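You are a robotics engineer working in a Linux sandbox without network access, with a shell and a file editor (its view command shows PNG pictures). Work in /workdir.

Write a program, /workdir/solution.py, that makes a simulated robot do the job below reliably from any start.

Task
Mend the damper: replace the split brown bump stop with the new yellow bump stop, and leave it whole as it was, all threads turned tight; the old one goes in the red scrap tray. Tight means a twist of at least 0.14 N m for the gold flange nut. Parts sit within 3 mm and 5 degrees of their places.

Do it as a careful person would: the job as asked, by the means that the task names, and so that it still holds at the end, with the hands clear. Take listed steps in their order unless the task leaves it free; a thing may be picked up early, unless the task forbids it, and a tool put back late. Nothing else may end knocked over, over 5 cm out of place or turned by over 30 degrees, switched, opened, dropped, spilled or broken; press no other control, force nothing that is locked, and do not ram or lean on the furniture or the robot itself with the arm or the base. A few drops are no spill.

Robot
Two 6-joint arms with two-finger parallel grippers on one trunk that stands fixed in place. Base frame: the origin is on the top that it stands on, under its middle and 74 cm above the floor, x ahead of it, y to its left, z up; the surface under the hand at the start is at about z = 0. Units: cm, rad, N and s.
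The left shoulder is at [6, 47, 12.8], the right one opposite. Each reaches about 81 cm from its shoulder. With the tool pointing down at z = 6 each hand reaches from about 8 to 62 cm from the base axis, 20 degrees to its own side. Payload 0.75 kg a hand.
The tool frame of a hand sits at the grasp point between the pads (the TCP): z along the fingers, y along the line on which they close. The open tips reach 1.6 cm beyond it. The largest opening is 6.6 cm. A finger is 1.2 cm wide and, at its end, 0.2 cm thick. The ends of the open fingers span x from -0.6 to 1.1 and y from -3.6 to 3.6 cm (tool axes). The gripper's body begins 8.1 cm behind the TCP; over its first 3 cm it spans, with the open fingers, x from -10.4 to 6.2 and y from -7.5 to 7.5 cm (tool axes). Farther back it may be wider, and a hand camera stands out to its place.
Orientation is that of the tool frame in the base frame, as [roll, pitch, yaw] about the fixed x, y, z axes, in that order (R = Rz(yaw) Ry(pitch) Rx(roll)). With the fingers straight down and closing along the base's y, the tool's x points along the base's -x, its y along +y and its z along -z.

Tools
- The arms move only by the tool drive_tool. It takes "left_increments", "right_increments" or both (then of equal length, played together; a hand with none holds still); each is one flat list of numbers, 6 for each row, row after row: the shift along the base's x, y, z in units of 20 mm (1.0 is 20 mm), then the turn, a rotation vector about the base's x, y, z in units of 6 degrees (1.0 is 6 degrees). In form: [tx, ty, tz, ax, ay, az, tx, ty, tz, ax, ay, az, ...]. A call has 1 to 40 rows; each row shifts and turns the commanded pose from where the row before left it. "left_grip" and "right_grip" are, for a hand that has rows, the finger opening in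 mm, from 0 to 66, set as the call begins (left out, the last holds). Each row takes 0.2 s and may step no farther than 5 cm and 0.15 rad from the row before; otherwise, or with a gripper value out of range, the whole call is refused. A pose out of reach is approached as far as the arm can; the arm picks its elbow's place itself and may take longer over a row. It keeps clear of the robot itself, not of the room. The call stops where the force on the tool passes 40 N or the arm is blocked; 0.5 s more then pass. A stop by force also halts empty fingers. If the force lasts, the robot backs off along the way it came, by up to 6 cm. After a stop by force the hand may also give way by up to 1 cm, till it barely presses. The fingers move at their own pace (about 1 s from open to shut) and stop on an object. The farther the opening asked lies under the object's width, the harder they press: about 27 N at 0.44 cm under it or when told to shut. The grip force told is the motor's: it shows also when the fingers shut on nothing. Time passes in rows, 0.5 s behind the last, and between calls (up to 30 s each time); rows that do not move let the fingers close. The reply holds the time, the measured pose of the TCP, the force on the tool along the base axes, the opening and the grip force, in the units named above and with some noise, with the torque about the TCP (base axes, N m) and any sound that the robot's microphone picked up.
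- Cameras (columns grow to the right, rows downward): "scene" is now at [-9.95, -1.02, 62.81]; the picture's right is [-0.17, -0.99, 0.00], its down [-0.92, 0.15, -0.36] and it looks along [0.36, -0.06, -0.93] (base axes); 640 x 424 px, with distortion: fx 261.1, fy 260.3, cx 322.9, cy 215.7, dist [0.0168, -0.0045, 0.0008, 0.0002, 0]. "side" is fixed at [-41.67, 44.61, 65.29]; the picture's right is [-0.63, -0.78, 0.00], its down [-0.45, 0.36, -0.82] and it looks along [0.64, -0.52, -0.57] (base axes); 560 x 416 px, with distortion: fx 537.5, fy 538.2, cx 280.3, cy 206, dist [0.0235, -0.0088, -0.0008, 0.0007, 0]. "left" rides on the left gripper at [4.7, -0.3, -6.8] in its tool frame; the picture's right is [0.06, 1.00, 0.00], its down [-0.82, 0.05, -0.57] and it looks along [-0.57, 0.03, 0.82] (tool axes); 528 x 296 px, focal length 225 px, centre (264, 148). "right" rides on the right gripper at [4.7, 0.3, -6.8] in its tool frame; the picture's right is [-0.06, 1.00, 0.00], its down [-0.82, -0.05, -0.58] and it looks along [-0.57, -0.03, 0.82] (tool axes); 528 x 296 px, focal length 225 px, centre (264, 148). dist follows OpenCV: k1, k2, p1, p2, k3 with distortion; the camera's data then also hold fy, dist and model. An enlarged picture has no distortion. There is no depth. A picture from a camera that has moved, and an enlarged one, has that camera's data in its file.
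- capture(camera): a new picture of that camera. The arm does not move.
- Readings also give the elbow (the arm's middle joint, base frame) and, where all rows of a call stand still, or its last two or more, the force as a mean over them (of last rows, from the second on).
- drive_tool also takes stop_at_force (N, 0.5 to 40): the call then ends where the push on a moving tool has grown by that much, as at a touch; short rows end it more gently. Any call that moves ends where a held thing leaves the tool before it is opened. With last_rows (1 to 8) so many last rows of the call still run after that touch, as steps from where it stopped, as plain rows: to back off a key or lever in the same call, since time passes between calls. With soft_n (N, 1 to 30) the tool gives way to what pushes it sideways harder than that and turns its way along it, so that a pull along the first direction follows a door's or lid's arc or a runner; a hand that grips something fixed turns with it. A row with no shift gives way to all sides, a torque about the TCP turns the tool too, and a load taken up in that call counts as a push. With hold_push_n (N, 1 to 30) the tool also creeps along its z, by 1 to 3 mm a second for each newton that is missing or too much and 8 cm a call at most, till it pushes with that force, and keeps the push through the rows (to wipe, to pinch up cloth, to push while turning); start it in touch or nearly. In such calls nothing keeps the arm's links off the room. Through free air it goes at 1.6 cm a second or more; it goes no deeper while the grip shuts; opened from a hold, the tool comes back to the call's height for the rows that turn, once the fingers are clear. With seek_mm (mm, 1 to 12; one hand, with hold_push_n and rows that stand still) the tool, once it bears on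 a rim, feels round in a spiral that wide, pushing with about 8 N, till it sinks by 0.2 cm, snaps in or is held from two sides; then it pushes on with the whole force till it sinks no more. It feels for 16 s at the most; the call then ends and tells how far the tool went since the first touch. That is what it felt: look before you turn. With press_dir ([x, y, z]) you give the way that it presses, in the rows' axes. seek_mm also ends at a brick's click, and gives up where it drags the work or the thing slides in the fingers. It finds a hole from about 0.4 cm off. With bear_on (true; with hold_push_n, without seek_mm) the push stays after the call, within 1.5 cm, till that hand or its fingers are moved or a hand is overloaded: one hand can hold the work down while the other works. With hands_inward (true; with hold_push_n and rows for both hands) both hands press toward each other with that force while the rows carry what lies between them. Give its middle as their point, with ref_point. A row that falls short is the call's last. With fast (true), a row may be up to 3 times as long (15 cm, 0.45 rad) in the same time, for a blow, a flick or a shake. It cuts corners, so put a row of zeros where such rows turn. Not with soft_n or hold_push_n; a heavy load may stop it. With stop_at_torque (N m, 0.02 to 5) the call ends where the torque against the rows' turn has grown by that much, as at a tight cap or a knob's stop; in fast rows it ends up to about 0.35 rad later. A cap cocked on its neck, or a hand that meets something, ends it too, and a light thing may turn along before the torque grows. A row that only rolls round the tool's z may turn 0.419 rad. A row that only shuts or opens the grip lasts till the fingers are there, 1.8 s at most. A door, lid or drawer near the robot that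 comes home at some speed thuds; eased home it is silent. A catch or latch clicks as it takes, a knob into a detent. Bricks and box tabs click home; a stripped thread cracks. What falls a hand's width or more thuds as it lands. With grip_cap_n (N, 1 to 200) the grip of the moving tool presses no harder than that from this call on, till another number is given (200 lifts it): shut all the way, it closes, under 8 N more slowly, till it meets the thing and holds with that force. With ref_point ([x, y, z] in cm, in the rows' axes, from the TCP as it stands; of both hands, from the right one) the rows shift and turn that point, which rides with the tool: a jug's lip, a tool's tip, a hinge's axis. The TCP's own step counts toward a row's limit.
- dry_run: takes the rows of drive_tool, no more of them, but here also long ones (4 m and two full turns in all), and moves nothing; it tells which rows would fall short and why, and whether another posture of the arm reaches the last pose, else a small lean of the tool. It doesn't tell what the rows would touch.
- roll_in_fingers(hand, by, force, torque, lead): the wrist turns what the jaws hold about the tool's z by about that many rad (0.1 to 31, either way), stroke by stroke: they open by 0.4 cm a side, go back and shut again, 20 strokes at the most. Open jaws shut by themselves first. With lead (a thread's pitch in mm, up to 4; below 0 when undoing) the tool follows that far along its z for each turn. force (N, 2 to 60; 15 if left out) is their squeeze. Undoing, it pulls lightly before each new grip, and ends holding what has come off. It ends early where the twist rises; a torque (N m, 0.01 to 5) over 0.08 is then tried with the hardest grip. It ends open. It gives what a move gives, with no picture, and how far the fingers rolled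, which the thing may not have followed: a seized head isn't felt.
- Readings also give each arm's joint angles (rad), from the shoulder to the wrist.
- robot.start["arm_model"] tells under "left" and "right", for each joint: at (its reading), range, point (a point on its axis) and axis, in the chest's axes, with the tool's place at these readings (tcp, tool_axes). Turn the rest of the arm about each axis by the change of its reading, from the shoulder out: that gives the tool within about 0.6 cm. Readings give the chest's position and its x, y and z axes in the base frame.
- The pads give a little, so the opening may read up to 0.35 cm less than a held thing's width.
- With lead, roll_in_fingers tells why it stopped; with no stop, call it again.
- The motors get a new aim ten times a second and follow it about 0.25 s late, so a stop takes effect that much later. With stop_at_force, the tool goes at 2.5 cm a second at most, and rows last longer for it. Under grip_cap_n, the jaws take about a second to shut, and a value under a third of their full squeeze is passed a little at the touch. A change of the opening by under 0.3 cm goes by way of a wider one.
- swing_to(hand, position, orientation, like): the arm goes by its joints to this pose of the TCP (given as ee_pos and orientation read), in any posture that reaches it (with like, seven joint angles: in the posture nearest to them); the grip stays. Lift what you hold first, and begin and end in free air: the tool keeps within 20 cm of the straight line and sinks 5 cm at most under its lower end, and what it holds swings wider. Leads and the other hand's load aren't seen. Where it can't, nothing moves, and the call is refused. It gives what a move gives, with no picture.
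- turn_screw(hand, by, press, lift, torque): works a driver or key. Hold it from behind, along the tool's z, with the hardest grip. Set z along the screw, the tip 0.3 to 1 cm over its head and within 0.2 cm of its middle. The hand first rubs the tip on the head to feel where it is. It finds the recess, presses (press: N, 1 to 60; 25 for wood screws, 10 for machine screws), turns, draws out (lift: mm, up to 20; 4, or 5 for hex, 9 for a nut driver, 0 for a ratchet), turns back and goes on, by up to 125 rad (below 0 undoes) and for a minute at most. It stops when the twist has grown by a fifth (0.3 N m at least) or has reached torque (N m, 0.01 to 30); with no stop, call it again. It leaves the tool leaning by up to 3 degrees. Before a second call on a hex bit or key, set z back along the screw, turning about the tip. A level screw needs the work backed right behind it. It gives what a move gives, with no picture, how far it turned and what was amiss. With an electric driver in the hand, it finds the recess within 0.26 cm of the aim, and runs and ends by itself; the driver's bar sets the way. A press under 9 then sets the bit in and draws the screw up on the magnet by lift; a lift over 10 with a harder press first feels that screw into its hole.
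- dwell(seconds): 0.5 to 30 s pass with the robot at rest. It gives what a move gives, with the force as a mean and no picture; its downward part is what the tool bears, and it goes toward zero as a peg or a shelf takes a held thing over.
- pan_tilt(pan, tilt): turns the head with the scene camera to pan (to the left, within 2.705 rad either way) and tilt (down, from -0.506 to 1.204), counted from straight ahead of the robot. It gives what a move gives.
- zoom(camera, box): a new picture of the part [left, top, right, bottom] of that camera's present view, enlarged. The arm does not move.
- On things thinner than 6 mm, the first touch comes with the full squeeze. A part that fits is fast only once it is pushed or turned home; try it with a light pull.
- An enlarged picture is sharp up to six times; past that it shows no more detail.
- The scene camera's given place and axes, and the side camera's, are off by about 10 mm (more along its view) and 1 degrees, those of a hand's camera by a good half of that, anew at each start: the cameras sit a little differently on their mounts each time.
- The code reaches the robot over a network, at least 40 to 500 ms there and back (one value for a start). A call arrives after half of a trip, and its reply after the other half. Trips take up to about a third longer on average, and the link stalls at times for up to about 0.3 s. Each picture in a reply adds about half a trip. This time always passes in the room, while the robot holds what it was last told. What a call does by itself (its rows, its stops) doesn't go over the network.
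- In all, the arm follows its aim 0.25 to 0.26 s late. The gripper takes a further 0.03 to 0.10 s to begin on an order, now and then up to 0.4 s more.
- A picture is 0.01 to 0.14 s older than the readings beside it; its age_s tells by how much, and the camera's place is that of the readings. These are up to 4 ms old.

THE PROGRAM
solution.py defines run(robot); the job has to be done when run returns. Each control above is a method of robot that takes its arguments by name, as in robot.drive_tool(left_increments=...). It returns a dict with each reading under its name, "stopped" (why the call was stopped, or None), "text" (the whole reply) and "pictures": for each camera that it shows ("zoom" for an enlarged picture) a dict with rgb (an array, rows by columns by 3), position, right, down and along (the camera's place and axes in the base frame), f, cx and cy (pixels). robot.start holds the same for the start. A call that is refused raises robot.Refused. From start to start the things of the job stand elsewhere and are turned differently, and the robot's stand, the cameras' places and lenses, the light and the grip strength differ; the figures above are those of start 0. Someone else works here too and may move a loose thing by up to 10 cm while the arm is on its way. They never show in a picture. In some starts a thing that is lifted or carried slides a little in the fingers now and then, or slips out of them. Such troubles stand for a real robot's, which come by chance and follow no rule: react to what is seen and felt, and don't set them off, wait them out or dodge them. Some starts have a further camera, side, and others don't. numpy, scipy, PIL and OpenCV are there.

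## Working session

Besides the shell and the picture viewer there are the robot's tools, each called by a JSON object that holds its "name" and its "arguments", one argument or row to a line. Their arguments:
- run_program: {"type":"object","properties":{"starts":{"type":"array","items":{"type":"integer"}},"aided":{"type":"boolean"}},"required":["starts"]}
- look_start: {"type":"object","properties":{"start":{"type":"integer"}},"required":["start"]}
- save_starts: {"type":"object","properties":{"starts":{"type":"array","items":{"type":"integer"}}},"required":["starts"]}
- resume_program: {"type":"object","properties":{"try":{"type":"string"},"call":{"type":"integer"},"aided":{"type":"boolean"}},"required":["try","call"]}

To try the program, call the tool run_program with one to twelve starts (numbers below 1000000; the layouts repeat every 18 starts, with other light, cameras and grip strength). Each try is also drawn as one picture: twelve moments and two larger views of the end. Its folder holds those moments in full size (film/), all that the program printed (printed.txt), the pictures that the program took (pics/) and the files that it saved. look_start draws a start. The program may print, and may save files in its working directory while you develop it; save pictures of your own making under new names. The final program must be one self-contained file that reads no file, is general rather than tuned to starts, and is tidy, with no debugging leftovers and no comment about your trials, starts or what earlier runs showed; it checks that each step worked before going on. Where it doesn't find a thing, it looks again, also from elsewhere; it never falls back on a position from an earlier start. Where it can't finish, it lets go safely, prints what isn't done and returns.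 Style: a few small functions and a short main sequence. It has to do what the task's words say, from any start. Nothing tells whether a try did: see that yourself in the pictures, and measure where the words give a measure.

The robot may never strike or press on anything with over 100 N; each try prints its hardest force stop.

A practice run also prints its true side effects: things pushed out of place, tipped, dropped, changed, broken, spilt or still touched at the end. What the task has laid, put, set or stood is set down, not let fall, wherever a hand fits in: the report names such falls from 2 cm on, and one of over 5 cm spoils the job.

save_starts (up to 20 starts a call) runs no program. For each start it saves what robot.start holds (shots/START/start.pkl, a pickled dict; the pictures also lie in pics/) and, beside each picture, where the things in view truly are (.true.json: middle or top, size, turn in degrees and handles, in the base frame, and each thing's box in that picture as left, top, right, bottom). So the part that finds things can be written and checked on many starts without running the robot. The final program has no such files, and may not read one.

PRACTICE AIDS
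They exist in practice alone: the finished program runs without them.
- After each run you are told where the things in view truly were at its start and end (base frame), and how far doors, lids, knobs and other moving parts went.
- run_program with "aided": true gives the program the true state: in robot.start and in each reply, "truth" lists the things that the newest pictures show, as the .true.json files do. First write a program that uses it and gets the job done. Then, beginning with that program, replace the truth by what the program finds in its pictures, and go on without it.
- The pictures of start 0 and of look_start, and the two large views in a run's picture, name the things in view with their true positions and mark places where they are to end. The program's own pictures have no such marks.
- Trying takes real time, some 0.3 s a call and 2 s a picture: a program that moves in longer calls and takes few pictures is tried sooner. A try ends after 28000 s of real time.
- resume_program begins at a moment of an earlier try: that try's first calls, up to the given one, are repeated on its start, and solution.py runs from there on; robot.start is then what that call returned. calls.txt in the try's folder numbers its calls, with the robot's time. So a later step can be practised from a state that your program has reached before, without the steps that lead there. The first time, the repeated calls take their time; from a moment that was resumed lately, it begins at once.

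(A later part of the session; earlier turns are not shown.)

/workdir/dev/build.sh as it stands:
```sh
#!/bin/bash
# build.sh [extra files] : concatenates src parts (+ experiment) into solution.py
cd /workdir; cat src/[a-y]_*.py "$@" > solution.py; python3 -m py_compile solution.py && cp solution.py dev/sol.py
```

```bash
cd /workdir && dev/build.sh && wc solution.py src/* && grep -n -i -E "trace|truth|open\(|pickle|imwrite|debug" solution.py; sed -n 1,420p solution.py
```

```text
  1261   7318  60505 solution.py
    62    209   1595 src/a_geometry.py
   119    744   5300 src/b_shapes.py
   133    875   7085 src/c_vision.py
   203   1226  10293 src/d_hand.py
    83    545   4252 src/e_find.py
   156   1064   8295 src/f_parts.py
   275   1676  14204 src/g_job.py
   230    979   9481 src/h_mend.py
  2522  14636 121010 total
481:    def open(self, opening):
486:        self.open(self.reading("opening") + 1.6)
507:        self.open(WIDE)
737:        hand.open(WIDE)
745:        hand.open(WIDE)
895:        hand.open(part.span * 2 + 1.6)
965:        hand.open(WIDE)
1046:        hand.open(2.8)
1055:        hand.open(2.8)
"""Replace the bump stop of a damper: take it apart, scrap the old stop, build it up again."""
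from collections import namedtuple
from itertools import product

import cv2
import numpy as np
from scipy.optimize import least_squares
from scipy.spatial.transform import Rotation

# Lengths are in cm. Poses are 4x4 matrices; a part's origin is the middle of its underside.
UP, FLAT = np.array([0.0, 0.0, 1.0]), np.array([1.0, 1.0, 0.0])
inv, norm = np.linalg.inv, np.linalg.norm


def pose(at=(0, 0, 0), turn=(0, 0, 0)):
    out = np.eye(4)
    out[:3, :3], out[:3, 3] = Rotation.from_rotvec(turn).as_matrix(), at
    return out


def spin(degrees):
    return pose(turn=UP * np.radians(degrees))


def tip(degrees):
    return pose(turn=(0, np.radians(degrees), 0))


def rise(height):
    return pose(UP * height)


def carry(frame, points):
    return np.asarray(points) @ frame[:3, :3].T + frame[:3, 3]


def gap(start, goal):
    """Shift and rotation vector, in base axes, that lead from one pose to another."""
    return np.r_[goal[:3, 3] - start[:3, 3], Rotation.from_matrix(goal[:3, :3] @ start[:3, :3].T).as_rotvec()]


def nudged(frame, step):
    out = pose(turn=step[3:]) @ frame if len(step) > 3 else frame.copy()
    out[:3, 3] = frame[:3, 3] + step[:3]
    return out


def heading(frame):
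    return np.degrees(np.arctan2(frame[1, 0], frame[0, 0]))


def slant(frame, up=UP):
    return np.degrees(np.arccos(np.clip(frame[:3, 2] @ up, -1, 1)))


def unit(vector):
    return vector / norm(vector)


def wrap(angle, period):
    return (angle + period / 2) % period - period / 2


# ---------------------------------------------------------------- shapes
# A shape is a function of the eye's place. It gives convex layers, the nearest first, each as
# (edge lines, body points); a layer's body hides the edges of the layers after it.

TRAY_SIZE, TRAY_RIM, TRAY_FLOOR = (13.0, 17.0), 3.5, 0.4
ROD_TIP = 11.5


def ring(radius, z, middle=(0, 0), start=0, end=360, count=36):
    a = np.radians(np.linspace(start, end, count + 1))
    return np.c_[middle[0] + radius * np.cos(a), middle[1] + radius * np.sin(a), np.full(len(a), z)]


def line(a, b, count=10):
    return np.linspace(a, b, count + 1)


def polygon(corners, count):
    return [line(a, b, count) for a, b in zip(corners, corners[1:])]


def rectangle(size, z):
    return np.array([(x * size[0] / 2, y * size[1] / 2, z) for x, y in ((1, 1), (1, -1), (-1, -1), (-1, 1), (1, 1))])


def turned(*profile):
    """The body of a round thing, from (radius, z) pairs."""
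    return np.vstack([ring(radius, z, count=48) for radius, z in profile])


def outline(body, eye, count=48):
    """The silhouette of a convex body, as a line that lies on it."""
    sight = body.mean(axis=0) - eye
    axes = np.linalg.svd(sight[None])[2][1:]
    flat = (body - eye) @ axes.T / ((body - eye) @ sight)[:, None] * 1000
    order = cv2.convexHull(flat.astype(np.float32), returnPoints=False)[:, 0]
    order = np.r_[order, order[0]]
    along = np.r_[0, np.cumsum(norm(np.diff(flat[order], axis=0), axis=1))]
    return np.array([np.interp(np.linspace(0, along[-1], count + 1), along, c) for c in body[order].T]).T


def silhouettes(eye, solids, top, bottom):
    """Layers for convex bodies that lie on one another, the topmost first, with rings on the two end faces."""
    layers = [([outline(solid, eye, 72)], solid) for solid in solids]
    if eye[2] < 0:
        return [(bottom, bottom[0])] * int(eye[2] < -2) + layers[::-1]
    return [(top, top[0])] * int(eye[2] > top[0][0, 2] + 2) + layers


def nut_shape(eye):
    face, chamfer, bore = ring(0.86, 1.1, count=6), ring(0.98, 1.01, count=6), ring(0.445, 1.1, count=24)
    hexagon = np.r_[face, chamfer, ring(0.98, 0.2, count=6)]
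    flange = turned((1.04, 0), (1.1, 0.06), (1.1, 0.14), (1.04, 0.2))
    if eye[2] < 0.5 * norm(eye[:2]):
        return silhouettes(eye, [hexagon, flange], [bore], [bore * FLAT])
    return [(polygon(face, 6) + polygon(chamfer, 6) + [bore], hexagon), ([outline(flange, eye)], flange)]


def mount_shape(eye):
    angle = np.degrees(np.arcsin(1.5 / 4.5))
    ends = [ring(1.09, 0.8, (0, y), a + angle, a + 180 - angle, 14) for y, a in ((4.5, 0), (-4.5, 180))]
    waist = ring(2.59, 0.8, start=-angle, end=angle, count=1)
    sides = [line(waist[1] * [sx, sy, 1], ends[0][0] * [sx, sy, 1]) for sx in (1, -1) for sy in (1, -1)]
    holes = [ring(0.455, 0.8, (0, y), count=18) for y in (4.5, -4.5)]
    rim, boss, rubber = np.vstack(ends + sides), turned((2.4, 2.2), (2.4, 0.8)), ring(1.79, 2.2, count=60)
    flange = np.r_[rim, rim * FLAT]
    if eye[2] < 0.5 * norm(eye[:2]):
        underside = [ring(1.47, 0), ring(1.02, 0)] + [hole * FLAT for hole in holes]
        return silhouettes(eye, [boss, flange], [rubber], underside)
    return [([rubber, ring(2.39, 2.2, count=48)], boss), (ends + sides + holes, flange)]


def stop_shape(eye):
    lobes = [turned((2.1, 5.5), (2.3, 5.3), (2.3, 3.9), (1.8, 3.2)),
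             turned((1.7, 3.0), (2.06, 2.4), (2.06, 2.2), (1.5, 1.7)),
             turned((1.4, 1.6), (1.77, 1.05), (1.77, 0.3), (1.4, 0.0))]
    return silhouettes(eye, lobes, [ring(0.75, 5.42)], [ring(0.75, 0.08)])


def rod_shape(low):
    """What shows of the rod above the height `low`."""
    thread, shaft = turned((0.38, ROD_TIP), (0.5, ROD_TIP - 0.15), (0.5, max(low, 8))), turned((0.7, 8), (0.7, low))
    solids = [solid for solid, top in ((thread, ROD_TIP), (shaft, 8)) if low < top - 0.5]
    return lambda eye: [([outline(solid, eye, 32)], solid) for solid in solids]


def foot_shape(eye):
    corners = rectangle((6.8, 9.2), 0.8)
    sockets = [ring(0.27, 1.2, bolt, count=10) for bolt in rectangle((4.4, 7.0), 0)[:4]]
    return [([ring(2.15, 1.7)], turned((2.15, 1.7), (2.1, 1.2))), (polygon(corners, 24) + sockets, corners)]


def finger_shape(opening):
    """The ends of the two fingers, in the tool frame."""
    layers = []
    for side in (1, -1):
        y = side * opening / 2
        near, far, back = np.array([(0.77, y, 1.6), (-0.2, y, 1.6), (0.77, y + 0.22 * side, 1.6)])
        inner, outer = np.array([-0.37, 0.102 * side, -1]), np.array([0.181, 0.475 * side, -1])
        layers.append(([line(near, far, 10), line(far, far + 3 * inner, 20), line(back, back + 2.5 * outer, 16)],
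                       np.array([near, far, back, far + 4 * inner, back + 4 * outer])))
    return lambda eye: layers


def stack(*parts):
    """One shape of several (shape, pose) pairs, the topmost first."""
    return lambda eye: [([carry(at, edge) for edge in edges], carry(at, body))
                        for shape, at in parts for edges, body in shape(carry(inv(at), eye))]


def blank(shape):
    """A shape that only hides what is behind it."""
    return lambda eye: [([], body) for _, body in shape(eye)]


def bodies(shape, at):
    return [carry(at, body) for _, body in shape(np.array([5.0, 0.0, 30.0]))]


# ---------------------------------------------------------------- seeing

SURE = 0.6      # the share of a shape's edges that a picture has to bear out


class View:
    """A picture and its camera."""

    def __init__(self, picture, correction=np.eye(4)):
        self.rgb = picture["rgb"]
        self.hidden = np.zeros(self.rgb.shape[:2], bool)
        camera = pose(picture["position"])
        camera[:3, :3] = Rotation.from_matrix(np.c_[picture["right"], picture["down"], picture["along"]]).as_matrix()
        self.camera = camera @ correction
        self.eye = self.camera[:3, 3]
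        self.focal = np.array([picture["f"], picture.get("fy", picture["f"])])
        self.middle = np.array([picture["cx"], picture["cy"]]) - 0.5
        self.size = np.array(self.rgb.shape[1::-1])
        self.tone = np.sqrt(self.rgb.astype(np.float32) / max(np.percentile(self.rgb, 90), 1.0)).astype(np.float32)

    def pixel(self, points):
        local = carry(inv(self.camera), points)
        return local[..., :2] / np.maximum(local[..., 2:], 0.1) * self.focal + self.middle

    def ray(self, pixel):
        return self.camera[:3, :3] @ np.r_[(np.asarray(pixel) - self.middle) / self.focal, 1]

    def on_level(self, pixel, z):
        ray = self.ray(pixel)
        return self.eye + ray * (z - self.eye[2]) / ray[2]

    def covers(self, body):
        mask = np.zeros(self.size[::-1], np.uint8)
        cv2.fillConvexPoly(mask, cv2.convexHull(np.round(self.pixel(body)).astype(np.int32)), 1)
        return cv2.dilate(mask, np.ones((5, 5))) > 0

    def without(self, things):
        """From now on, disregard what these convex bodies (base frame) cover."""
        for body in things:
            self.hidden |= self.covers(body)
        return self

    def edges(self, shape, at):
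        """The shape's edge points that are in sight, with their pixels and normals in the picture."""
        hidden, points, ways = self.hidden.copy(), [np.zeros((0, 3))], [np.zeros((0, 2))]
        for lines, body in shape(carry(inv(at), self.eye)):
            for edge in lines:
                ends = self.pixel(carry(at, edge))
                uv = np.round((ends[1:] + ends[:-1]) / 2).astype(int)
                seen = np.all((uv > 2) & (uv < self.size - 3), axis=1)
                seen[seen] = ~hidden[uv[seen, 1], uv[seen, 0]]
                points.append(((edge[1:] + edge[:-1]) / 2)[seen])
                ways.append(np.diff(ends, axis=0)[seen])
            hidden |= self.covers(carry(at, body))
        points, ways = np.vstack(points), np.vstack(ways)
        return points, self.pixel(carry(at, points)), ways[:, ::-1] * [1, -1] / (norm(ways, axis=1)[:, None] + 1e-9)


def edge_maps(view):
    """For eight directions, how clearly an edge with that normal lies near each pixel (0 to 1)."""
    tone = cv2.GaussianBlur(view.tone, (0, 0), 1.3)
    gx, gy = (cv2.Sobel(tone, -1, *d) / 8 for d in ((1, 0), (0, 1)))
    across = [norm(gx * np.cos(a) + gy * np.sin(a), axis=2) for a in np.arange(8) * np.pi / 8]
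    clear = [np.clip((across[k] - 1.5 * across[k - 4]) / 0.04, 0, 1).astype(np.float32) for k in range(8)]
    return np.array([cv2.blur(cv2.dilate(c, np.ones((3, 3))), (3, 3)) for c in clear])


def match(view, shape, guesses, reach):
    """Slide each guessed pose across the picture by up to `reach` cm; gives the best one."""
    maps, best = edge_maps(view), (-1, guesses[0])
    for at in guesses:
        points, uv, normals = view.edges(shape, at)
        if len(points) < 20:
            continue
        depth = carry(inv(view.camera) @ at, points)[:, 2].mean()
        steps = np.arange(-(reach * view.focal[0] / depth // 2), reach * view.focal[0] / depth / 2 + 1).astype(int) * 2
        way = np.round(np.arctan2(normals[:, 1], normals[:, 0]) * 8 / np.pi).astype(int) % 8
        u, v = (np.clip(np.round(uv[:, k, None]).astype(int) + steps, 0, view.size[k] - 1) for k in (0, 1))
        score = maps[way[:, None, None], v[:, :, None], u[:, None, :]].mean(axis=0)
        score -= 0.03 * (steps[:, None] ** 2 + steps ** 2) / max(steps[-1], 1) ** 2     # in doubt, stay put
        row, column = np.unravel_index(score.argmax(), score.shape)
        if score.max() > best[0]:
            best = score.max(), nudged(at, view.camera[:3, :2] @ (steps[[column, row]] * depth / view.focal))
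    return best[1]


def refine(view, shape, at, tilt, turn, catch):
    """Draw the shape onto edges within `catch` pixels; `tilt` and `turn` (degrees) say how far it may rotate.

    Gives the pose and the share of the shape's edges that the picture bears out."""
    tone, first, support = cv2.GaussianBlur(view.tone, (0, 0), 0.9), at, 0.0
    stiffness = 2 / np.r_[3, 3, 3, np.radians([tilt, tilt, turn])]
    for radius in np.minimum((9, 9, 6, 6, 4, 3, 3), catch):
        points, uv, normals = view.edges(shape, at)
        if len(points) < 20:
            return at, 0.0
        offsets = np.arange(-radius - 0.75, radius + 0.8, 0.25)
        probes = (uv[:, None] + offsets[None, :, None] * normals[:, None]).astype(np.float32)
        profile = cv2.remap(tone, probes, None, cv2.INTER_CUBIC, borderMode=cv2.BORDER_REPLICATE)
        contrast, offsets = norm(profile[:, 6:] - profile[:, :-6], axis=2), offsets[3:-3]
        peak = np.argmax(contrast * np.exp(-0.7 * (offsets / radius) ** 2), axis=1)
        found, strength = uv + offsets[peak, None] * normals, contrast[np.arange(len(peak)), peak]
        weight = np.clip(strength / 0.08, 0, 1)

        def misfit(step):
            moved = nudged(at, step)
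            miss = weight * np.sum((view.pixel(carry(moved, points)) - found) * normals, axis=1)
            soft = miss / np.sqrt(1 + np.abs(miss) / (radius / 8))
            return np.r_[soft, stiffness * gap(np.eye(4), inv(first) @ moved)]

        at = nudged(at, least_squares(misfit, np.zeros(6), method="lm", max_nfev=40).x)
        support = np.mean((np.abs(offsets[peak]) <= 1.25) & (strength > 0.025))
    return at, support


def locate(view, shape, guess, reach, depth=0.0, turns=(0,), tilt=1.0, turn=10.0, catch=9):
    """Pose and support of a shape that is within `reach` across and `depth` along the line of sight."""
    sight = guess[:3, 3] - view.eye
    depths = np.arange(-(depth // (0.04 * norm(sight))), depth / (0.04 * norm(sight)) + 0.01) * 0.04
    leans = np.radians([-3.5, 0, 3.5]) if tilt > 3 else [0]
    guesses = [nudged(guess, np.r_[sight * d, x, y, 0]) @ spin(a)
               for d in depths for a in turns for x in leans for y in leans]
    start = match(view, shape, guesses, reach)
    return max((refine(view, shape, start, tilt, turn, each) for each in {3, catch}), key=lambda fit: fit[1])


def frame_for(view, point, radius):
    """The box of a picture that shows everything within `radius` of a point."""
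    half = radius * view.focal[0] / max(carry(inv(view.camera), point)[2], 1.0) * view.size / view.size[1]
    half = np.clip(half, view.size / 12, view.size / 2)
    middle = np.clip(view.pixel(point), half, view.size - half)
    return [int(round(b)) for b in np.r_[middle - half, middle + half]]


# ---------------------------------------------------------------- the head and the hands

DOWN = tip(180)             # the tool on an upright part, closing along the part's y
ASIDE = pose((3, 0, 0))     # a shift of the tool that brings all of what it points at into its camera's view
WRIST = 2.9                 # the wrist's usable turn, either way
CLEAR = ROD_TIP + 3         # the height at which things pass over the damper
WIDE = 6.6                  # the largest opening
BODY = np.array([[(2.6, -2.2, -9.0), (7.2, 2.2, -5.8)], [(-10.4, -7.5, -35.0), (6.2, 7.5, -8.1)]])    # camera, gripper
FINGERS = np.array([[(-1.2, -1.3, -0.7), (1.0, 1.3, 1.6)], [(-2.5, -2.7, -3.5), (1.8, 2.7, -0.7)],
                    [(-3.5, -4.2, -8.1), (2.6, 4.2, -3.5)]])                                          # when shut


class Trouble(Exception):
    """A step that did not work."""


def corners_of(boxes):
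    return np.array([corner for box in boxes for corner in product(*box.T)])


def clearance(tool, opening, points):
    """How far the hand at this pose stays from some points; below 0 where they are inside it."""
    boxes = np.r_[BODY, FINGERS + [(0, -opening / 2, 0), (0, opening / 2, 0)]]
    local = carry(inv(tool), points)[:, None]
    return np.maximum(boxes[:, 0] - local, local - boxes[:, 1]).max(axis=2).min()


class Head:
    """The scene camera."""

    def __init__(self, robot):
        self.robot, self.plain, self.correction = robot, robot.start["pictures"]["scene"], np.eye(4)

    def look(self, point, radius):
        """An enlarged picture of what lies within `radius` of a point."""
        box = frame_for(View(self.plain, self.correction), point, radius)
        return View(self.robot.zoom(camera="scene", box=box)["pictures"]["zoom"], self.correction)

    def calibrate(self, seen, true):
        """Turn the camera so that a point that it saw at one place comes to lie at the true one."""
        seen, true = (unit(carry(inv(View(self.plain).camera), point)) for point in (seen, true))
        self.correction = pose(turn=np.cross(seen, true))


class Hand:
    """An arm with its gripper and its camera."""

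    def __init__(self, robot, side):
        self.robot, self.side, self.reply = robot, side, robot.start
        self.shoulder = np.array([6.0, 47.0 if side == "left" else -47.0, 12.8])
        self.home = pose((27, self.shoulder[1] / 2, 26)) @ DOWN
        self.plain = robot.start["pictures"][side]
        self.mounting = inv(self.tool) @ View(self.plain).camera
        self.correction = np.eye(4)     # from the camera's given place to its true one
        self.level = np.eye(4)          # the bench's tilt and height, as this arm's readings have them
        self.aim = self.tool            # the orientation last commanded
        self.load = self.held = self.grip = None    # the part in the fingers, its pose in the tool frame, their grip

    def reading(self, name):
        return np.array(self.reply[f"{self.side}_{name}"])

    @property
    def tool(self):
        return pose(self.reading("ee_pos"), Rotation.from_euler("xyz", self.reading("orientation")).as_rotvec())

    @property
    def wrist(self):
        return self.joints(self.tool)[3]

    @property
    def twist(self):
        """The clockwise torque that the fingers put on what they hold."""
        return -self.reading("moment") @ self.tool[:3, 2]

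    def holds(self, grip):
        return -0.7 < self.reading("opening") - grip.width < 0.55 and self.reading("gripper_force") > 5

    def bench(self, point):
        """A frame on the bench, under a point."""
        return nudged(self.level, point * FLAT)

    def joints(self, tool):
        """The wrist's distance, the upper arm's pitch and the wrist's bend and turn that a pose needs."""
        wrist = carry(tool, -20.6 * UP) - self.shoulder
        pitch = np.arcsin(unit(wrist)[2]) + np.arccos(min(norm(wrist) / 60.6, 1))
        x, y, z = (wrist - 30.3 * (unit(wrist * FLAT) * np.cos(pitch) + UP * np.sin(pitch))) @ tool[:3, :3]
        return norm(wrist), pitch, np.arctan2(np.hypot(x, y), z), np.arctan2(y, -x)

    def lowest(self, tool):
        """The height of the lowest point of the hand and its load, at a pose."""
        load = bodies(self.load.shape, tool @ self.held) if self.load else []
        return np.vstack([carry(tool, corners_of(np.r_[BODY, FINGERS])), *load])[:, 2].min()

    def awkwardness(self, tool, opening, obstacles):
        """A cost for working at a pose; above 1000 where the hand would not fit or the arm not reach."""
        room = clearance(tool, opening, obstacles)
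        height = carry(inv(self.bench(tool[:3, 3])) @ tool, corners_of(BODY))[:, 2].min()
        excess = [0, 0.5 - room, 1.0 - height]
        for at in (tool, nudged(tool, UP * (CLEAR + 4 - tool[2, 3]))):
            distance, pitch, bend, turn = self.joints(at)
            excess += [distance - 59, 22 - distance, 10 * (bend - 2.1), 10 * (0.4 - bend), 10 * (abs(turn) - 2.7)]
        elbow_out, swing = max(0, pitch - 1.6), norm(gap(self.tool, tool)[3:])
        excess.append(30 * elbow_out if self.side == "left" else 0)     # the left shoulder may stand by the wall
        return 1000 * (max(excess) > 0) + 300 * max(excess) + 10 * max(0, 2.5 - room) + 40 * elbow_out + 4 * swing
```

```bash
cd /workdir && sed -n 420,860p solution.py
```

```text
        return 1000 * (max(excess) > 0) + 300 * max(excess) + 10 * max(0, 2.5 - room) + 40 * elbow_out + 4 * swing

    def drive(self, step=(0, 0, 0), pace=2.0, swing=0.13, rest=0, opening=None, **options):
        """Shift and turn the commanded pose, by `pace` cm and `swing` rad a row, then stand for `rest` rows."""
        step = np.r_[step, np.zeros(6 - len(step))]
        count = int(np.clip(np.ceil(max(norm(step[:3]) / pace, norm(step[3:]) / swing)), 1, 40 - rest))
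        row = np.r_[step[:3] / 2, np.degrees(step[3:]) / 6] / count
        options[f"{self.side}_increments"] = row.tolist() * count + [0.0] * 6 * rest
        if opening is not None:
            options[f"{self.side}_grip"] = 10 * float(min(opening, WIDE))
        self.reply = self.robot.drive_tool(**options)
        self.aim = self.tool if self.reply["stopped"] else nudged(self.aim, step)
        if self.load and not self.holds(self.grip):
            part, self.load = self.load, None
            raise Trouble(f"the {part.name} slipped out of the fingers")
        return self.reply["stopped"]

    def roll(self, angle, swing=0.4, **options):
        """Turn about the fingers' own axis; a positive angle is clockwise from behind the hand."""
        return self.drive(np.r_[0, 0, 0, self.aim[:3, 2] * angle], swing=swing, **options)

    def press(self, way, force=5, seconds=2.0, step=(0, 0, 0), **options):
        """Creep the given way till the tool pushes with `force`; gives how far it went."""
        before = self.tool[:3, 3]
        self.drive(step, rest=int(seconds * 5) - 1, hold_push_n=force, press_dir=way.tolist(), **options)
        return (self.tool[:3, 3] - before) @ way

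    def move(self, goal, within=0.8, pace=2.0):
        """Go to a pose, correcting for the sag and friction of the joints."""
        turn = np.clip(self.joints(goal)[3], -WRIST, WRIST) - self.wrist
        if abs(turn) > 1.5:
            self.roll(turn)
        for _ in range(7):
            miss = gap(self.tool, goal)
            if norm(miss[:3] * [1, 1, 0.6]) < within and norm(miss[3:]) < 0.008 + within / 20:
                return
            if self.drive(miss, pace):
                raise Trouble(f"the {self.side} hand was {self.reply['stopped']}")
        if norm(gap(self.tool, goal)[:3]) > 2:
            raise Trouble(f"the {self.side} hand cannot get there")

    def travel(self, goal, within=0.8):
        """Go to a pose; if it is not near, by way of the free air over the damper."""
        ends, miss = (self.tool, goal), gap(self.tool, goal)
        if norm(miss[:2]) > 2.5 or norm(miss[3:]) > 0.6:
            height = CLEAR + max(at[2, 3] - self.lowest(at) for at in ends)
            for at in ends:
                if at[2, 3] < height - 1:
                    self.move(nudged(at, UP * (height - at[2, 3])), 1.0)
        self.move(goal, within)

    def go_home(self):
        self.travel(self.home, 2)

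    def close_on(self, part, at):
        self.grip = part.grip_for(at)
        self.drive(rest=4, opening=0)
        if not self.holds(self.grip):
            raise Trouble(f"the fingers missed the {part.name}")
        self.load, self.held = part, inv(self.tool) @ at

    def open(self, opening):
        self.load = None
        self.drive(rest=4, opening=opening)

    def let_go(self):
        self.open(self.reading("opening") + 1.6)

    def look(self, point, radius, past_load=True):
        """An enlarged picture of what lies within `radius` of a point."""
        view = View(self.plain)
        view.camera = self.tool @ self.mounting @ self.correction
        picture = self.robot.zoom(camera=self.side, box=frame_for(view, point, radius))["pictures"]["zoom"]
        view = View(picture, self.correction).without(bodies(finger_shape(float(self.reading("opening"))), self.tool))
        return view.without(bodies(self.load.shape, self.tool @ self.held) if self.load and past_load else [])

    def check_load(self):
        """See how the part now sits in the fingers; tells whether it was seen."""
        part, guess = self.load, self.tool @ self.held
        view = self.look(part.middle(guess), part.span + 1.5, past_load=False)
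        at, support = part.fit(view, guess, reach=min(part.height / 2, 1.5), tilt=part.height)
        if support > SURE:
            self.held = inv(self.tool) @ at
        return support > SURE

    def calibrate(self):
        """Find where the camera really sits, from how the fingers appear in it."""
        self.open(WIDE)
        for share_out in (1, 0.6, 0.2):
            self.travel(pose(self.home[:3, 3] * [1, share_out, 1]) @ DOWN, 2)
            view = View(self.robot.zoom(camera=self.side, box=[114, 60, 414, 228])["pictures"]["zoom"])
            shape = finger_shape(float(self.reading("opening")))
            fingers, support = locate(view, shape, self.tool, 2.2, 2.0, tilt=0.6, turn=0.6)
            if support > 0.8:
                self.correction = inv(view.camera) @ self.tool @ inv(fingers) @ view.camera
                self.go_home()
                return
        raise Trouble(f"the {self.side} camera does not show its fingers")


# ---------------------------------------------------------------- finding things on the bench

CELL = 0.25
GRID = np.mgrid[-12:48:CELL, -48:48:CELL].transpose(1, 2, 0)
HUES = {"red": (0, 14, 0.3), "brown": (23, 11, 0.4), "yellow": (48, 16, 0.7)}     # hue, spread, least brightness


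def colour_maps(view, z):
    """The picture laid out on the level z, as a mask for each colour and one for the bare bench."""
    pixels = view.pixel(np.dstack([GRID, np.full(GRID.shape[:2], z)])).astype(np.float32)
    rgb = cv2.GaussianBlur(view.rgb, (0, 0), 0.8) * ~view.hidden[..., None]
    rgb = cv2.remap(rgb, pixels, None, cv2.INTER_LINEAR).astype(np.float32)
    hue, saturation, value = cv2.split(cv2.cvtColor(rgb, cv2.COLOR_RGB2HSV))
    blueness = (rgb[..., 2] - rgb[..., 0]) / (rgb[..., 2] + rgb[..., 0] + 10)
    blue = blueness >= min(0.08, blueness.max())
    blueness, value = blueness / max(np.median(blueness[blue]), 0.08), value / max(np.median(value[blue]), 1)
    maps = {name: (abs(wrap(hue - middle, 360)) < spread) & (saturation > 0.4) & (value > darkest)
            for name, (middle, spread, darkest) in HUES.items()}
    maps["pale"] = (blueness < 0.35) & (saturation < 0.45) & (value > 0.75)
    maps["bench"] = (blueness > 0.35) & (value > 0.4)
    return maps


def tinted(view, body, colour, least=0.25):
    """Whether at least such a share of what a body covers in the picture could be of this colour."""
    if colour not in HUES:
        return True
    hue, saturation, _ = cv2.split(cv2.cvtColor(view.rgb.astype(np.float32), cv2.COLOR_RGB2HSV))
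    fits = (abs(wrap(hue - HUES[colour][0], 360)) < 1.5 * HUES[colour][1]) & (saturation > 0.42)
    shown = view.covers(body) & ~view.hidden
    return np.sum(fits & shown) >= least * np.sum(shown)


def share(mask, outer, inner=0.0):
    """For each cell, the share of the ring around it that the mask fills."""
    distance = norm(np.mgrid[-outer:outer + CELL / 2:CELL, -outer:outer + CELL / 2:CELL], axis=0)
    kernel = ((distance >= inner) & (distance <= outer)).astype(np.float32)
    return cv2.filter2D(mask.astype(np.float32), -1, kernel / kernel.sum(), borderType=cv2.BORDER_CONSTANT)


def spots(view, colour, z, radius, span):
    """Patches of a colour and radius with bare bench beyond `span` around them, the clearest first."""
    maps = colour_maps(view, z)
    around = share(maps["bench"] | maps["red"], span + 2.5, span + 0.5)
    score = share(maps[colour], radius) * around * (around > 0.4)
    peaks = np.argwhere((score > 0.12) & (score == cv2.dilate(score, np.ones((17, 17)))))
    found = []
    for cell in sorted(map(tuple, peaks), key=lambda cell: -score[cell]):
        if all(norm(GRID[cell] - other[:2]) > 2 for other in found):
            found.append(np.r_[GRID[cell], z])
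    return found[:5]


def patches(mask, narrowest):
    """The outlines of a mask's patches, the largest first, without what is narrower than so many cm."""
    mask = cv2.morphologyEx(mask.astype(np.uint8), cv2.MORPH_OPEN, np.ones((int(narrowest / CELL),) * 2))
    contours = cv2.findContours(mask, cv2.RETR_EXTERNAL, cv2.CHAIN_APPROX_NONE)[0]
    return [GRID[c[:, 0, 1], c[:, 0, 0]].astype(np.float32) for c in sorted(contours, key=len, reverse=True)]


def red_tray(view):
    """The pose of the tray, if enough of it is in sight."""
    for patch in patches(colour_maps(view, TRAY_RIM)["red"], 0.75):
        middle, size, angle = cv2.minAreaRect(patch)
        if np.all(np.abs(np.sort(size) - TRAY_SIZE) < 3):
            return pose((*middle, 0)) @ spin(angle + 90 * (size[0] > size[1]))
    return None


def things_behind(view, x):
    """Points on the large things beyond x, such as the leaflet, taken to be tall and to lean back."""
    maps = colour_maps(view, 0)
    feet = [foot for patch in patches(~maps["bench"] & ~maps["red"] & (GRID[..., 0] > x), 6) for foot in patch[::8]]
    points = [(foot[0] + z / 2, foot[1], z) for foot in feet if foot[0] < 45 for z in range(0, 28, 4)]
    return np.reshape(points, (-1, 3))


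def room_on_bench(view):
    """For each cell, how far the bare bench reaches around it."""
    bare = cv2.medianBlur(colour_maps(view, 0)["bench"].astype(np.uint8), 3)
    return cv2.distanceTransform(bare, cv2.DIST_L2, 3) * CELL


# ---------------------------------------------------------------- the damper and its parts

# Where the fingers take a part: the height on its axis, how far that lies ahead of the TCP,
# the width there, and the turns about its axis at which they fit.
Grip = namedtuple("Grip", "height ahead width yaws")
ANY_YAW = range(0, 360, 15)


class Part:
    """A part of the damper: how it looks, where it sits on the rod and how the fingers take it."""

    def __init__(self, name, shape, colour, *, seat, height, span, period, grips, lean, rests):
        self.name, self.shape, self.colour = name, shape, colour
        self.seat, self.height, self.span = seat, height, span      # span: its largest radius
        self.period = period        # the turn after which it looks the same; 0 if it is round
        self.grips = grips          # for when it is upright, and for when it is not
        self.lean = lean            # how far it may lean in the fingers for what is to be done with it
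        self.rests = rests          # the tilts at which it lies still, and from how far beyond it settles into each
        self.freedom = dict(turn=10 if period else 0.1, catch=3 if span < 2 else 9)     # for fitting its shape
        self.place = rise(seat)     # its pose on the damper
        self.at = None              # its pose where it was last seen on the bench

    def middle(self, at):
        return carry(at, UP * self.height / 2)

    def body(self, at):
        return np.vstack(bodies(self.shape, at))

    def grip_for(self, at):
        return self.grips[int(slant(at) > 40)]

    def resting(self, bench, turn):
        """Its pose when, turned so, it touches the bench over the origin of a frame on it."""
        return bench @ pose(-np.r_[self.middle(turn)[:2], self.body(turn)[:, 2].min()]) @ turn

    def fit(self, view, guess, reach, tilt=1.5, any_turn=False):
        turns = np.arange(-self.period / 2, self.period / 2, 10) if any_turn and self.period else (0,)
        at, support = locate(view, self.shape, guess, reach, min(reach, 1.5), turns, tilt, **self.freedom)
        return at, support * tinted(view, self.body(at), self.colour)

    def sight(self, view, guess, reach, **options):
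        at, support = self.fit(view, guess, reach, **options)
        if support < SURE:
            raise Trouble(f"the {self.name} is not where it should be")
        return at

    def identify(self, view, bench, reach):
        """Its pose if it lies, in any way, within `reach` of the origin of a frame on the bench; else None."""
        fits = [(0.7, None)]
        for tilt in self.rests:
            yaws = range(0, 360 if tilt % 180 else self.period or 1, 10)
            rolls = (0, self.period / 2) if self.period and tilt % 180 else (0,)
            guesses = [self.resting(bench, spin(yaw) @ tip(tilt) @ spin(roll)) for yaw in yaws for roll in rolls]
            start = self.middle(guesses[0])

            def grounded(at):
                return view.on_level(view.pixel(self.middle(at)), start[2])

            middle = grounded(match(view, self.shape, guesses, reach))
            steps = [middle - start + (view.eye - middle) * nearer for nearer in (-0.04, 0, 0.04)]
            at = match(view, self.shape, [nudged(guess, step) for guess in guesses for step in steps], 0.8)
            at, support = refine(view, self.shape, at, 4 if tilt else 1.5, **self.freedom)
            shift, distance = grounded(at) - self.middle(at), norm(view.eye - start)
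            if abs(shift[2]) < 0.1 * distance + 0.5 and tinted(view, self.body(at), self.colour):
                if distance > 30:       # from afar, the bench tells the distance better than the size does
                    at = nudged(at, shift)
                if tilt == 0 and support > 0.65:
                    return at
                fits.append((support, at))
        return max(fits, key=lambda fit: fit[0])[1]


class Damper:
    """The stand and the parts on it, the topmost first. Each hand has its own idea of where it is."""

    def __init__(self, parts):
        self.parts, self.frames = list(parts), {}

    def shape(self, without=None):
        layers = [(blank(part.shape) if part is without or part.shape is nut_shape else part.shape, part.place)
                  for part in self.parts]
        top = max([part.seat + part.height for part in self.parts], default=1.8)
        return stack((rod_shape(top), np.eye(4)), *layers, (foot_shape, np.eye(4)))

    def fit(self, view, frame, reach, tilt, without):
        shape = self.shape(without)
        if reach > 2:
            frame, reach, tilt = locate(view, shape, frame, reach, 2.0)[0], 1.2, 6
        return locate(view, shape, frame, reach, reach / 2, (-5, 0, 5) if tilt > 3 else (0,), tilt, 2 * tilt)

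    def sight(self, hand, reach=0.8, tilt=1.5, without=None):
        """Look where the damper stands; gives the picture."""
        view = hand.look(carry(self.frames[hand], UP * 7), 5.5 + reach)
        frame, support = self.fit(view, self.frames[hand], reach, tilt, without)
        if support < 0.8 and self.follow_turn(view, frame if support > 0.45 else self.frames[hand]):
            frame, support = self.fit(view, self.frames[hand], reach, tilt, without)
        if support < SURE:
            raise Trouble(f"the {hand.side} hand does not see the damper")
        self.frames[hand] = frame
        return view

    def follow_turn(self, view, frame):
        """See whether the mount has turned on the rod, as it may along with the nut."""
        for part in self.parts:
            if part.shape is mount_shape:
                at, support = part.fit(view, frame @ part.place, 1.5, any_turn=True)
                if support > 0.7 and abs(heading(inv(frame @ part.place) @ at)) > 3:
                    part.place = rise(part.place[2, 3]) @ spin(heading(inv(frame) @ at))
                    return True
        return False

    def meet(self, hand, lookout):
        """A thorough sight of the damper, which also shows how far the hand's readings are off the level."""
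        for reach in (5, 2.5):
            hand.travel(self.frames[hand] @ lookout, 0.5)
            self.sight(hand, reach)
        hand.level = self.frames[hand] @ spin(-heading(self.frames[hand]))
        hand.level[:2, 3] = 0

    def inspect(self, hand, part):
        """Measure how a part is turned on the rod, and how high it sits."""
        view, frame = self.sight(hand, without=part), self.frames[hand]
        view.without(bodies(rod_shape(part.seat + part.height), frame))
        at = inv(frame) @ part.sight(view, frame @ part.place, reach=0.6, tilt=0.4, any_turn=True)
        height = part.seat if at[2, 3] < part.seat + 0.7 else at[2, 3]
        if part.shape is nut_shape:     # too small for its size to tell its distance: go by the rod's axis
            eye = carry(inv(frame), view.eye)
            ray = part.middle(at) - eye
            height = eye[2] - ray[2] * (eye[:2] @ ray[:2]) / norm(ray[:2]) ** 2 - part.height / 2
        part.place = rise(height) @ spin(heading(at))

    def overlook(self, hand, part):
        """See from above how a part sits."""
        hand.travel(self.frames[hand] @ rise(CLEAR + 1) @ DOWN @ ASIDE, 0.5)
        hand.open(WIDE)
        self.sight(hand, 1.8)
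        self.inspect(hand, part)

    def recheck(self, hand, part):
        """See afresh, from two sides, whether a part is on the rod, and where."""
        frame, part.at = self.frames[hand], None
        self.parts = [other for other in self.parts if other is not part]
        hand.open(WIDE)
        for lookout in (DOWN @ ASIDE, spin(60) @ DOWN):
            hand.travel(frame @ rise(CLEAR + 3) @ lookout, 0.5)
            view = hand.look(carry(frame, UP * 7), 7).without(bodies(rod_shape(part.seat + part.height), frame))
            for height in np.arange(part.seat, ROD_TIP, 1.5):
                at, support = part.fit(view, frame @ rise(height), 1.5, any_turn=True)
                place = inv(frame) @ at
                if support > 0.75 and norm(place[:2, 3]) < 1.3 and part.seat - 1 < place[2, 3] < ROD_TIP + 1:
                    part.place = rise(place[2, 3]) @ spin(heading(place))
                    self.parts.insert(0, part)
                    self.overlook(hand, part)
                    return


# ---------------------------------------------------------------- handling the parts

PITCH = 0.15            # of the rod's thread
ON_TIP = 11.35          # the height of the nut when it lies free on the rod's tip
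MIDDLE = np.array([18.0, 0.0, 0.0])
POLE = np.vstack([ring(5, 9, count=12)] + [ring(2.5, z, (2 - z / 4.5, 0), count=8) for z in range(12, 36, 3)])


class Bench:
    """The robot at its bench: what is where, and how to move a part from place to place."""

    def __init__(self, robot):
        self.head, self.left, self.right = Head(robot), Hand(robot, "left"), Hand(robot, "right")
        stop = dict(seat=1.8, height=5.5, span=2.3, period=0, rests={0: 12, 79: 40, 180: 20},
                    grips=(Grip(4.5, 0.2, 4.6, ANY_YAW), Grip(4.4, 0.8, 4.6, ANY_YAW)))
        self.old = Part("brown stop", stop_shape, "brown", lean=180, **stop)
        self.new = Part("yellow stop", stop_shape, "yellow", lean=13, **stop)
        self.mount = Part("mount", mount_shape, "pale", seat=8.0, height=2.4, span=5.6, period=180,
                          lean=13, rests={0: 84, 180: 40},
                          grips=(Grip(1.6, 1.0, 4.8, (0, 180)), Grip(0.4, 0.7, 5.2, (90, 270))))
        self.nut = Part("nut", nut_shape, "yellow", seat=10.4, height=1.1, span=1.1, period=60,
                        lean=4, rests={0: 44, 104: 24, 180: 24},
                        grips=(Grip(0.8, 1.25, 1.7, range(0, 360, 60)), Grip(0.1, 1.1, 2.2, ANY_YAW)))
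        self.damper = Damper([self.nut, self.mount, self.old])
        self.tray = self.backdrop = None

    def other(self, hand):
        return self.left if hand is self.right else self.right

    def eyes(self):
        """Cameras to search with: the head's first, then each hand's from several places."""
        yield self.head
        for hand in (self.right, self.left):
            hand.go_home()
        yield self.head
        for hand in (self.right, self.left):
            for x, y, yaw in ((14, 14, 0), (24, 20, 90), (24, 12, 170), (20, 10, -90), (14, 0, 0)):
                side = np.sign(hand.shoulder[1])
                hand.travel(pose((x, y * side, 25)) @ spin(yaw * side) @ DOWN, 2)
                yield hand
            hand.go_home()

    def search(self, name, colour, z, radius, span, identify, known=()):
        """Look, past the known bodies, for a patch of colour in whose close-up `identify` finds a pose."""
        for eye in self.eyes():
            for spot in spots(eye.look(MIDDLE, 32).without(known), colour, z, radius, span):
                at = identify(eye.look(spot, span + 4), spot)
                if at is not None:
                    return at
        raise Trouble(f"the {name} is nowhere to be seen")

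    def find_damper(self):
        """Find the damper with the head, then closely with the right hand, and set the head's camera by it."""
        def identify(view, spot):
            at, support = locate(view, damper.shape(), pose(spot * FLAT), 3, 0, range(-90, 90, 15), 2)
            return pose(view.on_level(view.pixel(at[:3, 3]), 0)) @ spin(heading(at)) if support > SURE else None

        damper = self.damper
        seen = damper.frames[self.right] = self.search("damper", "pale", 5, 4, 7.5, identify)
        damper.meet(self.right, rise(22) @ DOWN @ ASIDE)
        true = damper.frames[self.right]
        self.head.calibrate(carry(seen, UP * 9), carry(true, UP * 9))
        damper.frames[self.left] = pose(carry(true, UP * 9) * FLAT) @ spin(heading(true))

    def find(self, part):
        part.at = self.search(part.name, part.colour, part.height * 0.6, part.grips[0].width / 2, part.span + 1,
                              lambda view, spot: part.identify(view, self.right.bench(spot), 2.5),
                              self.others(self.right, part))

    def find_tray(self):
        for eye in self.eyes():
            tray = red_tray(eye.look(MIDDLE, 32))
            if tray is not None:
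                self.tray = tray
                return
        raise Trouble("the red tray is nowhere to be seen")

    def others(self, hand, part):
        """The bodies of the other loose parts, and of the damper unless the part is on it."""
        loose = [other.body(other.at) for other in (self.old, self.new, self.mount, self.nut)
                 if other is not part and other.at is not None]
        return loose if part in self.damper.parts else loose + bodies(self.damper.shape(), self.damper.frames[hand])

    def obstacles(self, hand, part):
        """Points on everything that a hand has to keep clear of while it works on a part."""
        things = [body[::1 + len(body) // 40] for body in self.others(hand, part)]
        rim = polygon(carry(self.tray, rectangle(TRAY_SIZE, TRAY_RIM)), 16)
        return np.vstack([POLE, self.backdrop, *rim, *things])

    def free_spot(self, hand, then=None):
        """A place with room on the bench, near the damper, that this hand reaches and `then` another."""
        def away(point):
            return norm(GRID - point[:2], axis=2)

        room, damper = room_on_bench(self.head.look(MIDDLE, 32)), away(self.damper.frames[hand][:3, 3])
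        cost = 0.2 * damper - np.minimum(room, 10) + 3 * np.maximum(hand.load.span + 2 - room, 0)
        cost += np.maximum(16 - damper, 0) + np.maximum(18 - away(np.zeros(2)), 0)
        cost += np.maximum(abs(GRID[..., 0] - 15) - 11, 0)
        for each in {hand, then or hand}:
            off = abs(away(each.shoulder) - 38)
            cost += 0.3 * np.maximum(off - 8, 0) + 3 * np.maximum(off - 15, 0)
        return hand.bench(np.r_[GRID[np.unravel_index(cost.argmin(), cost.shape)], 0])
```

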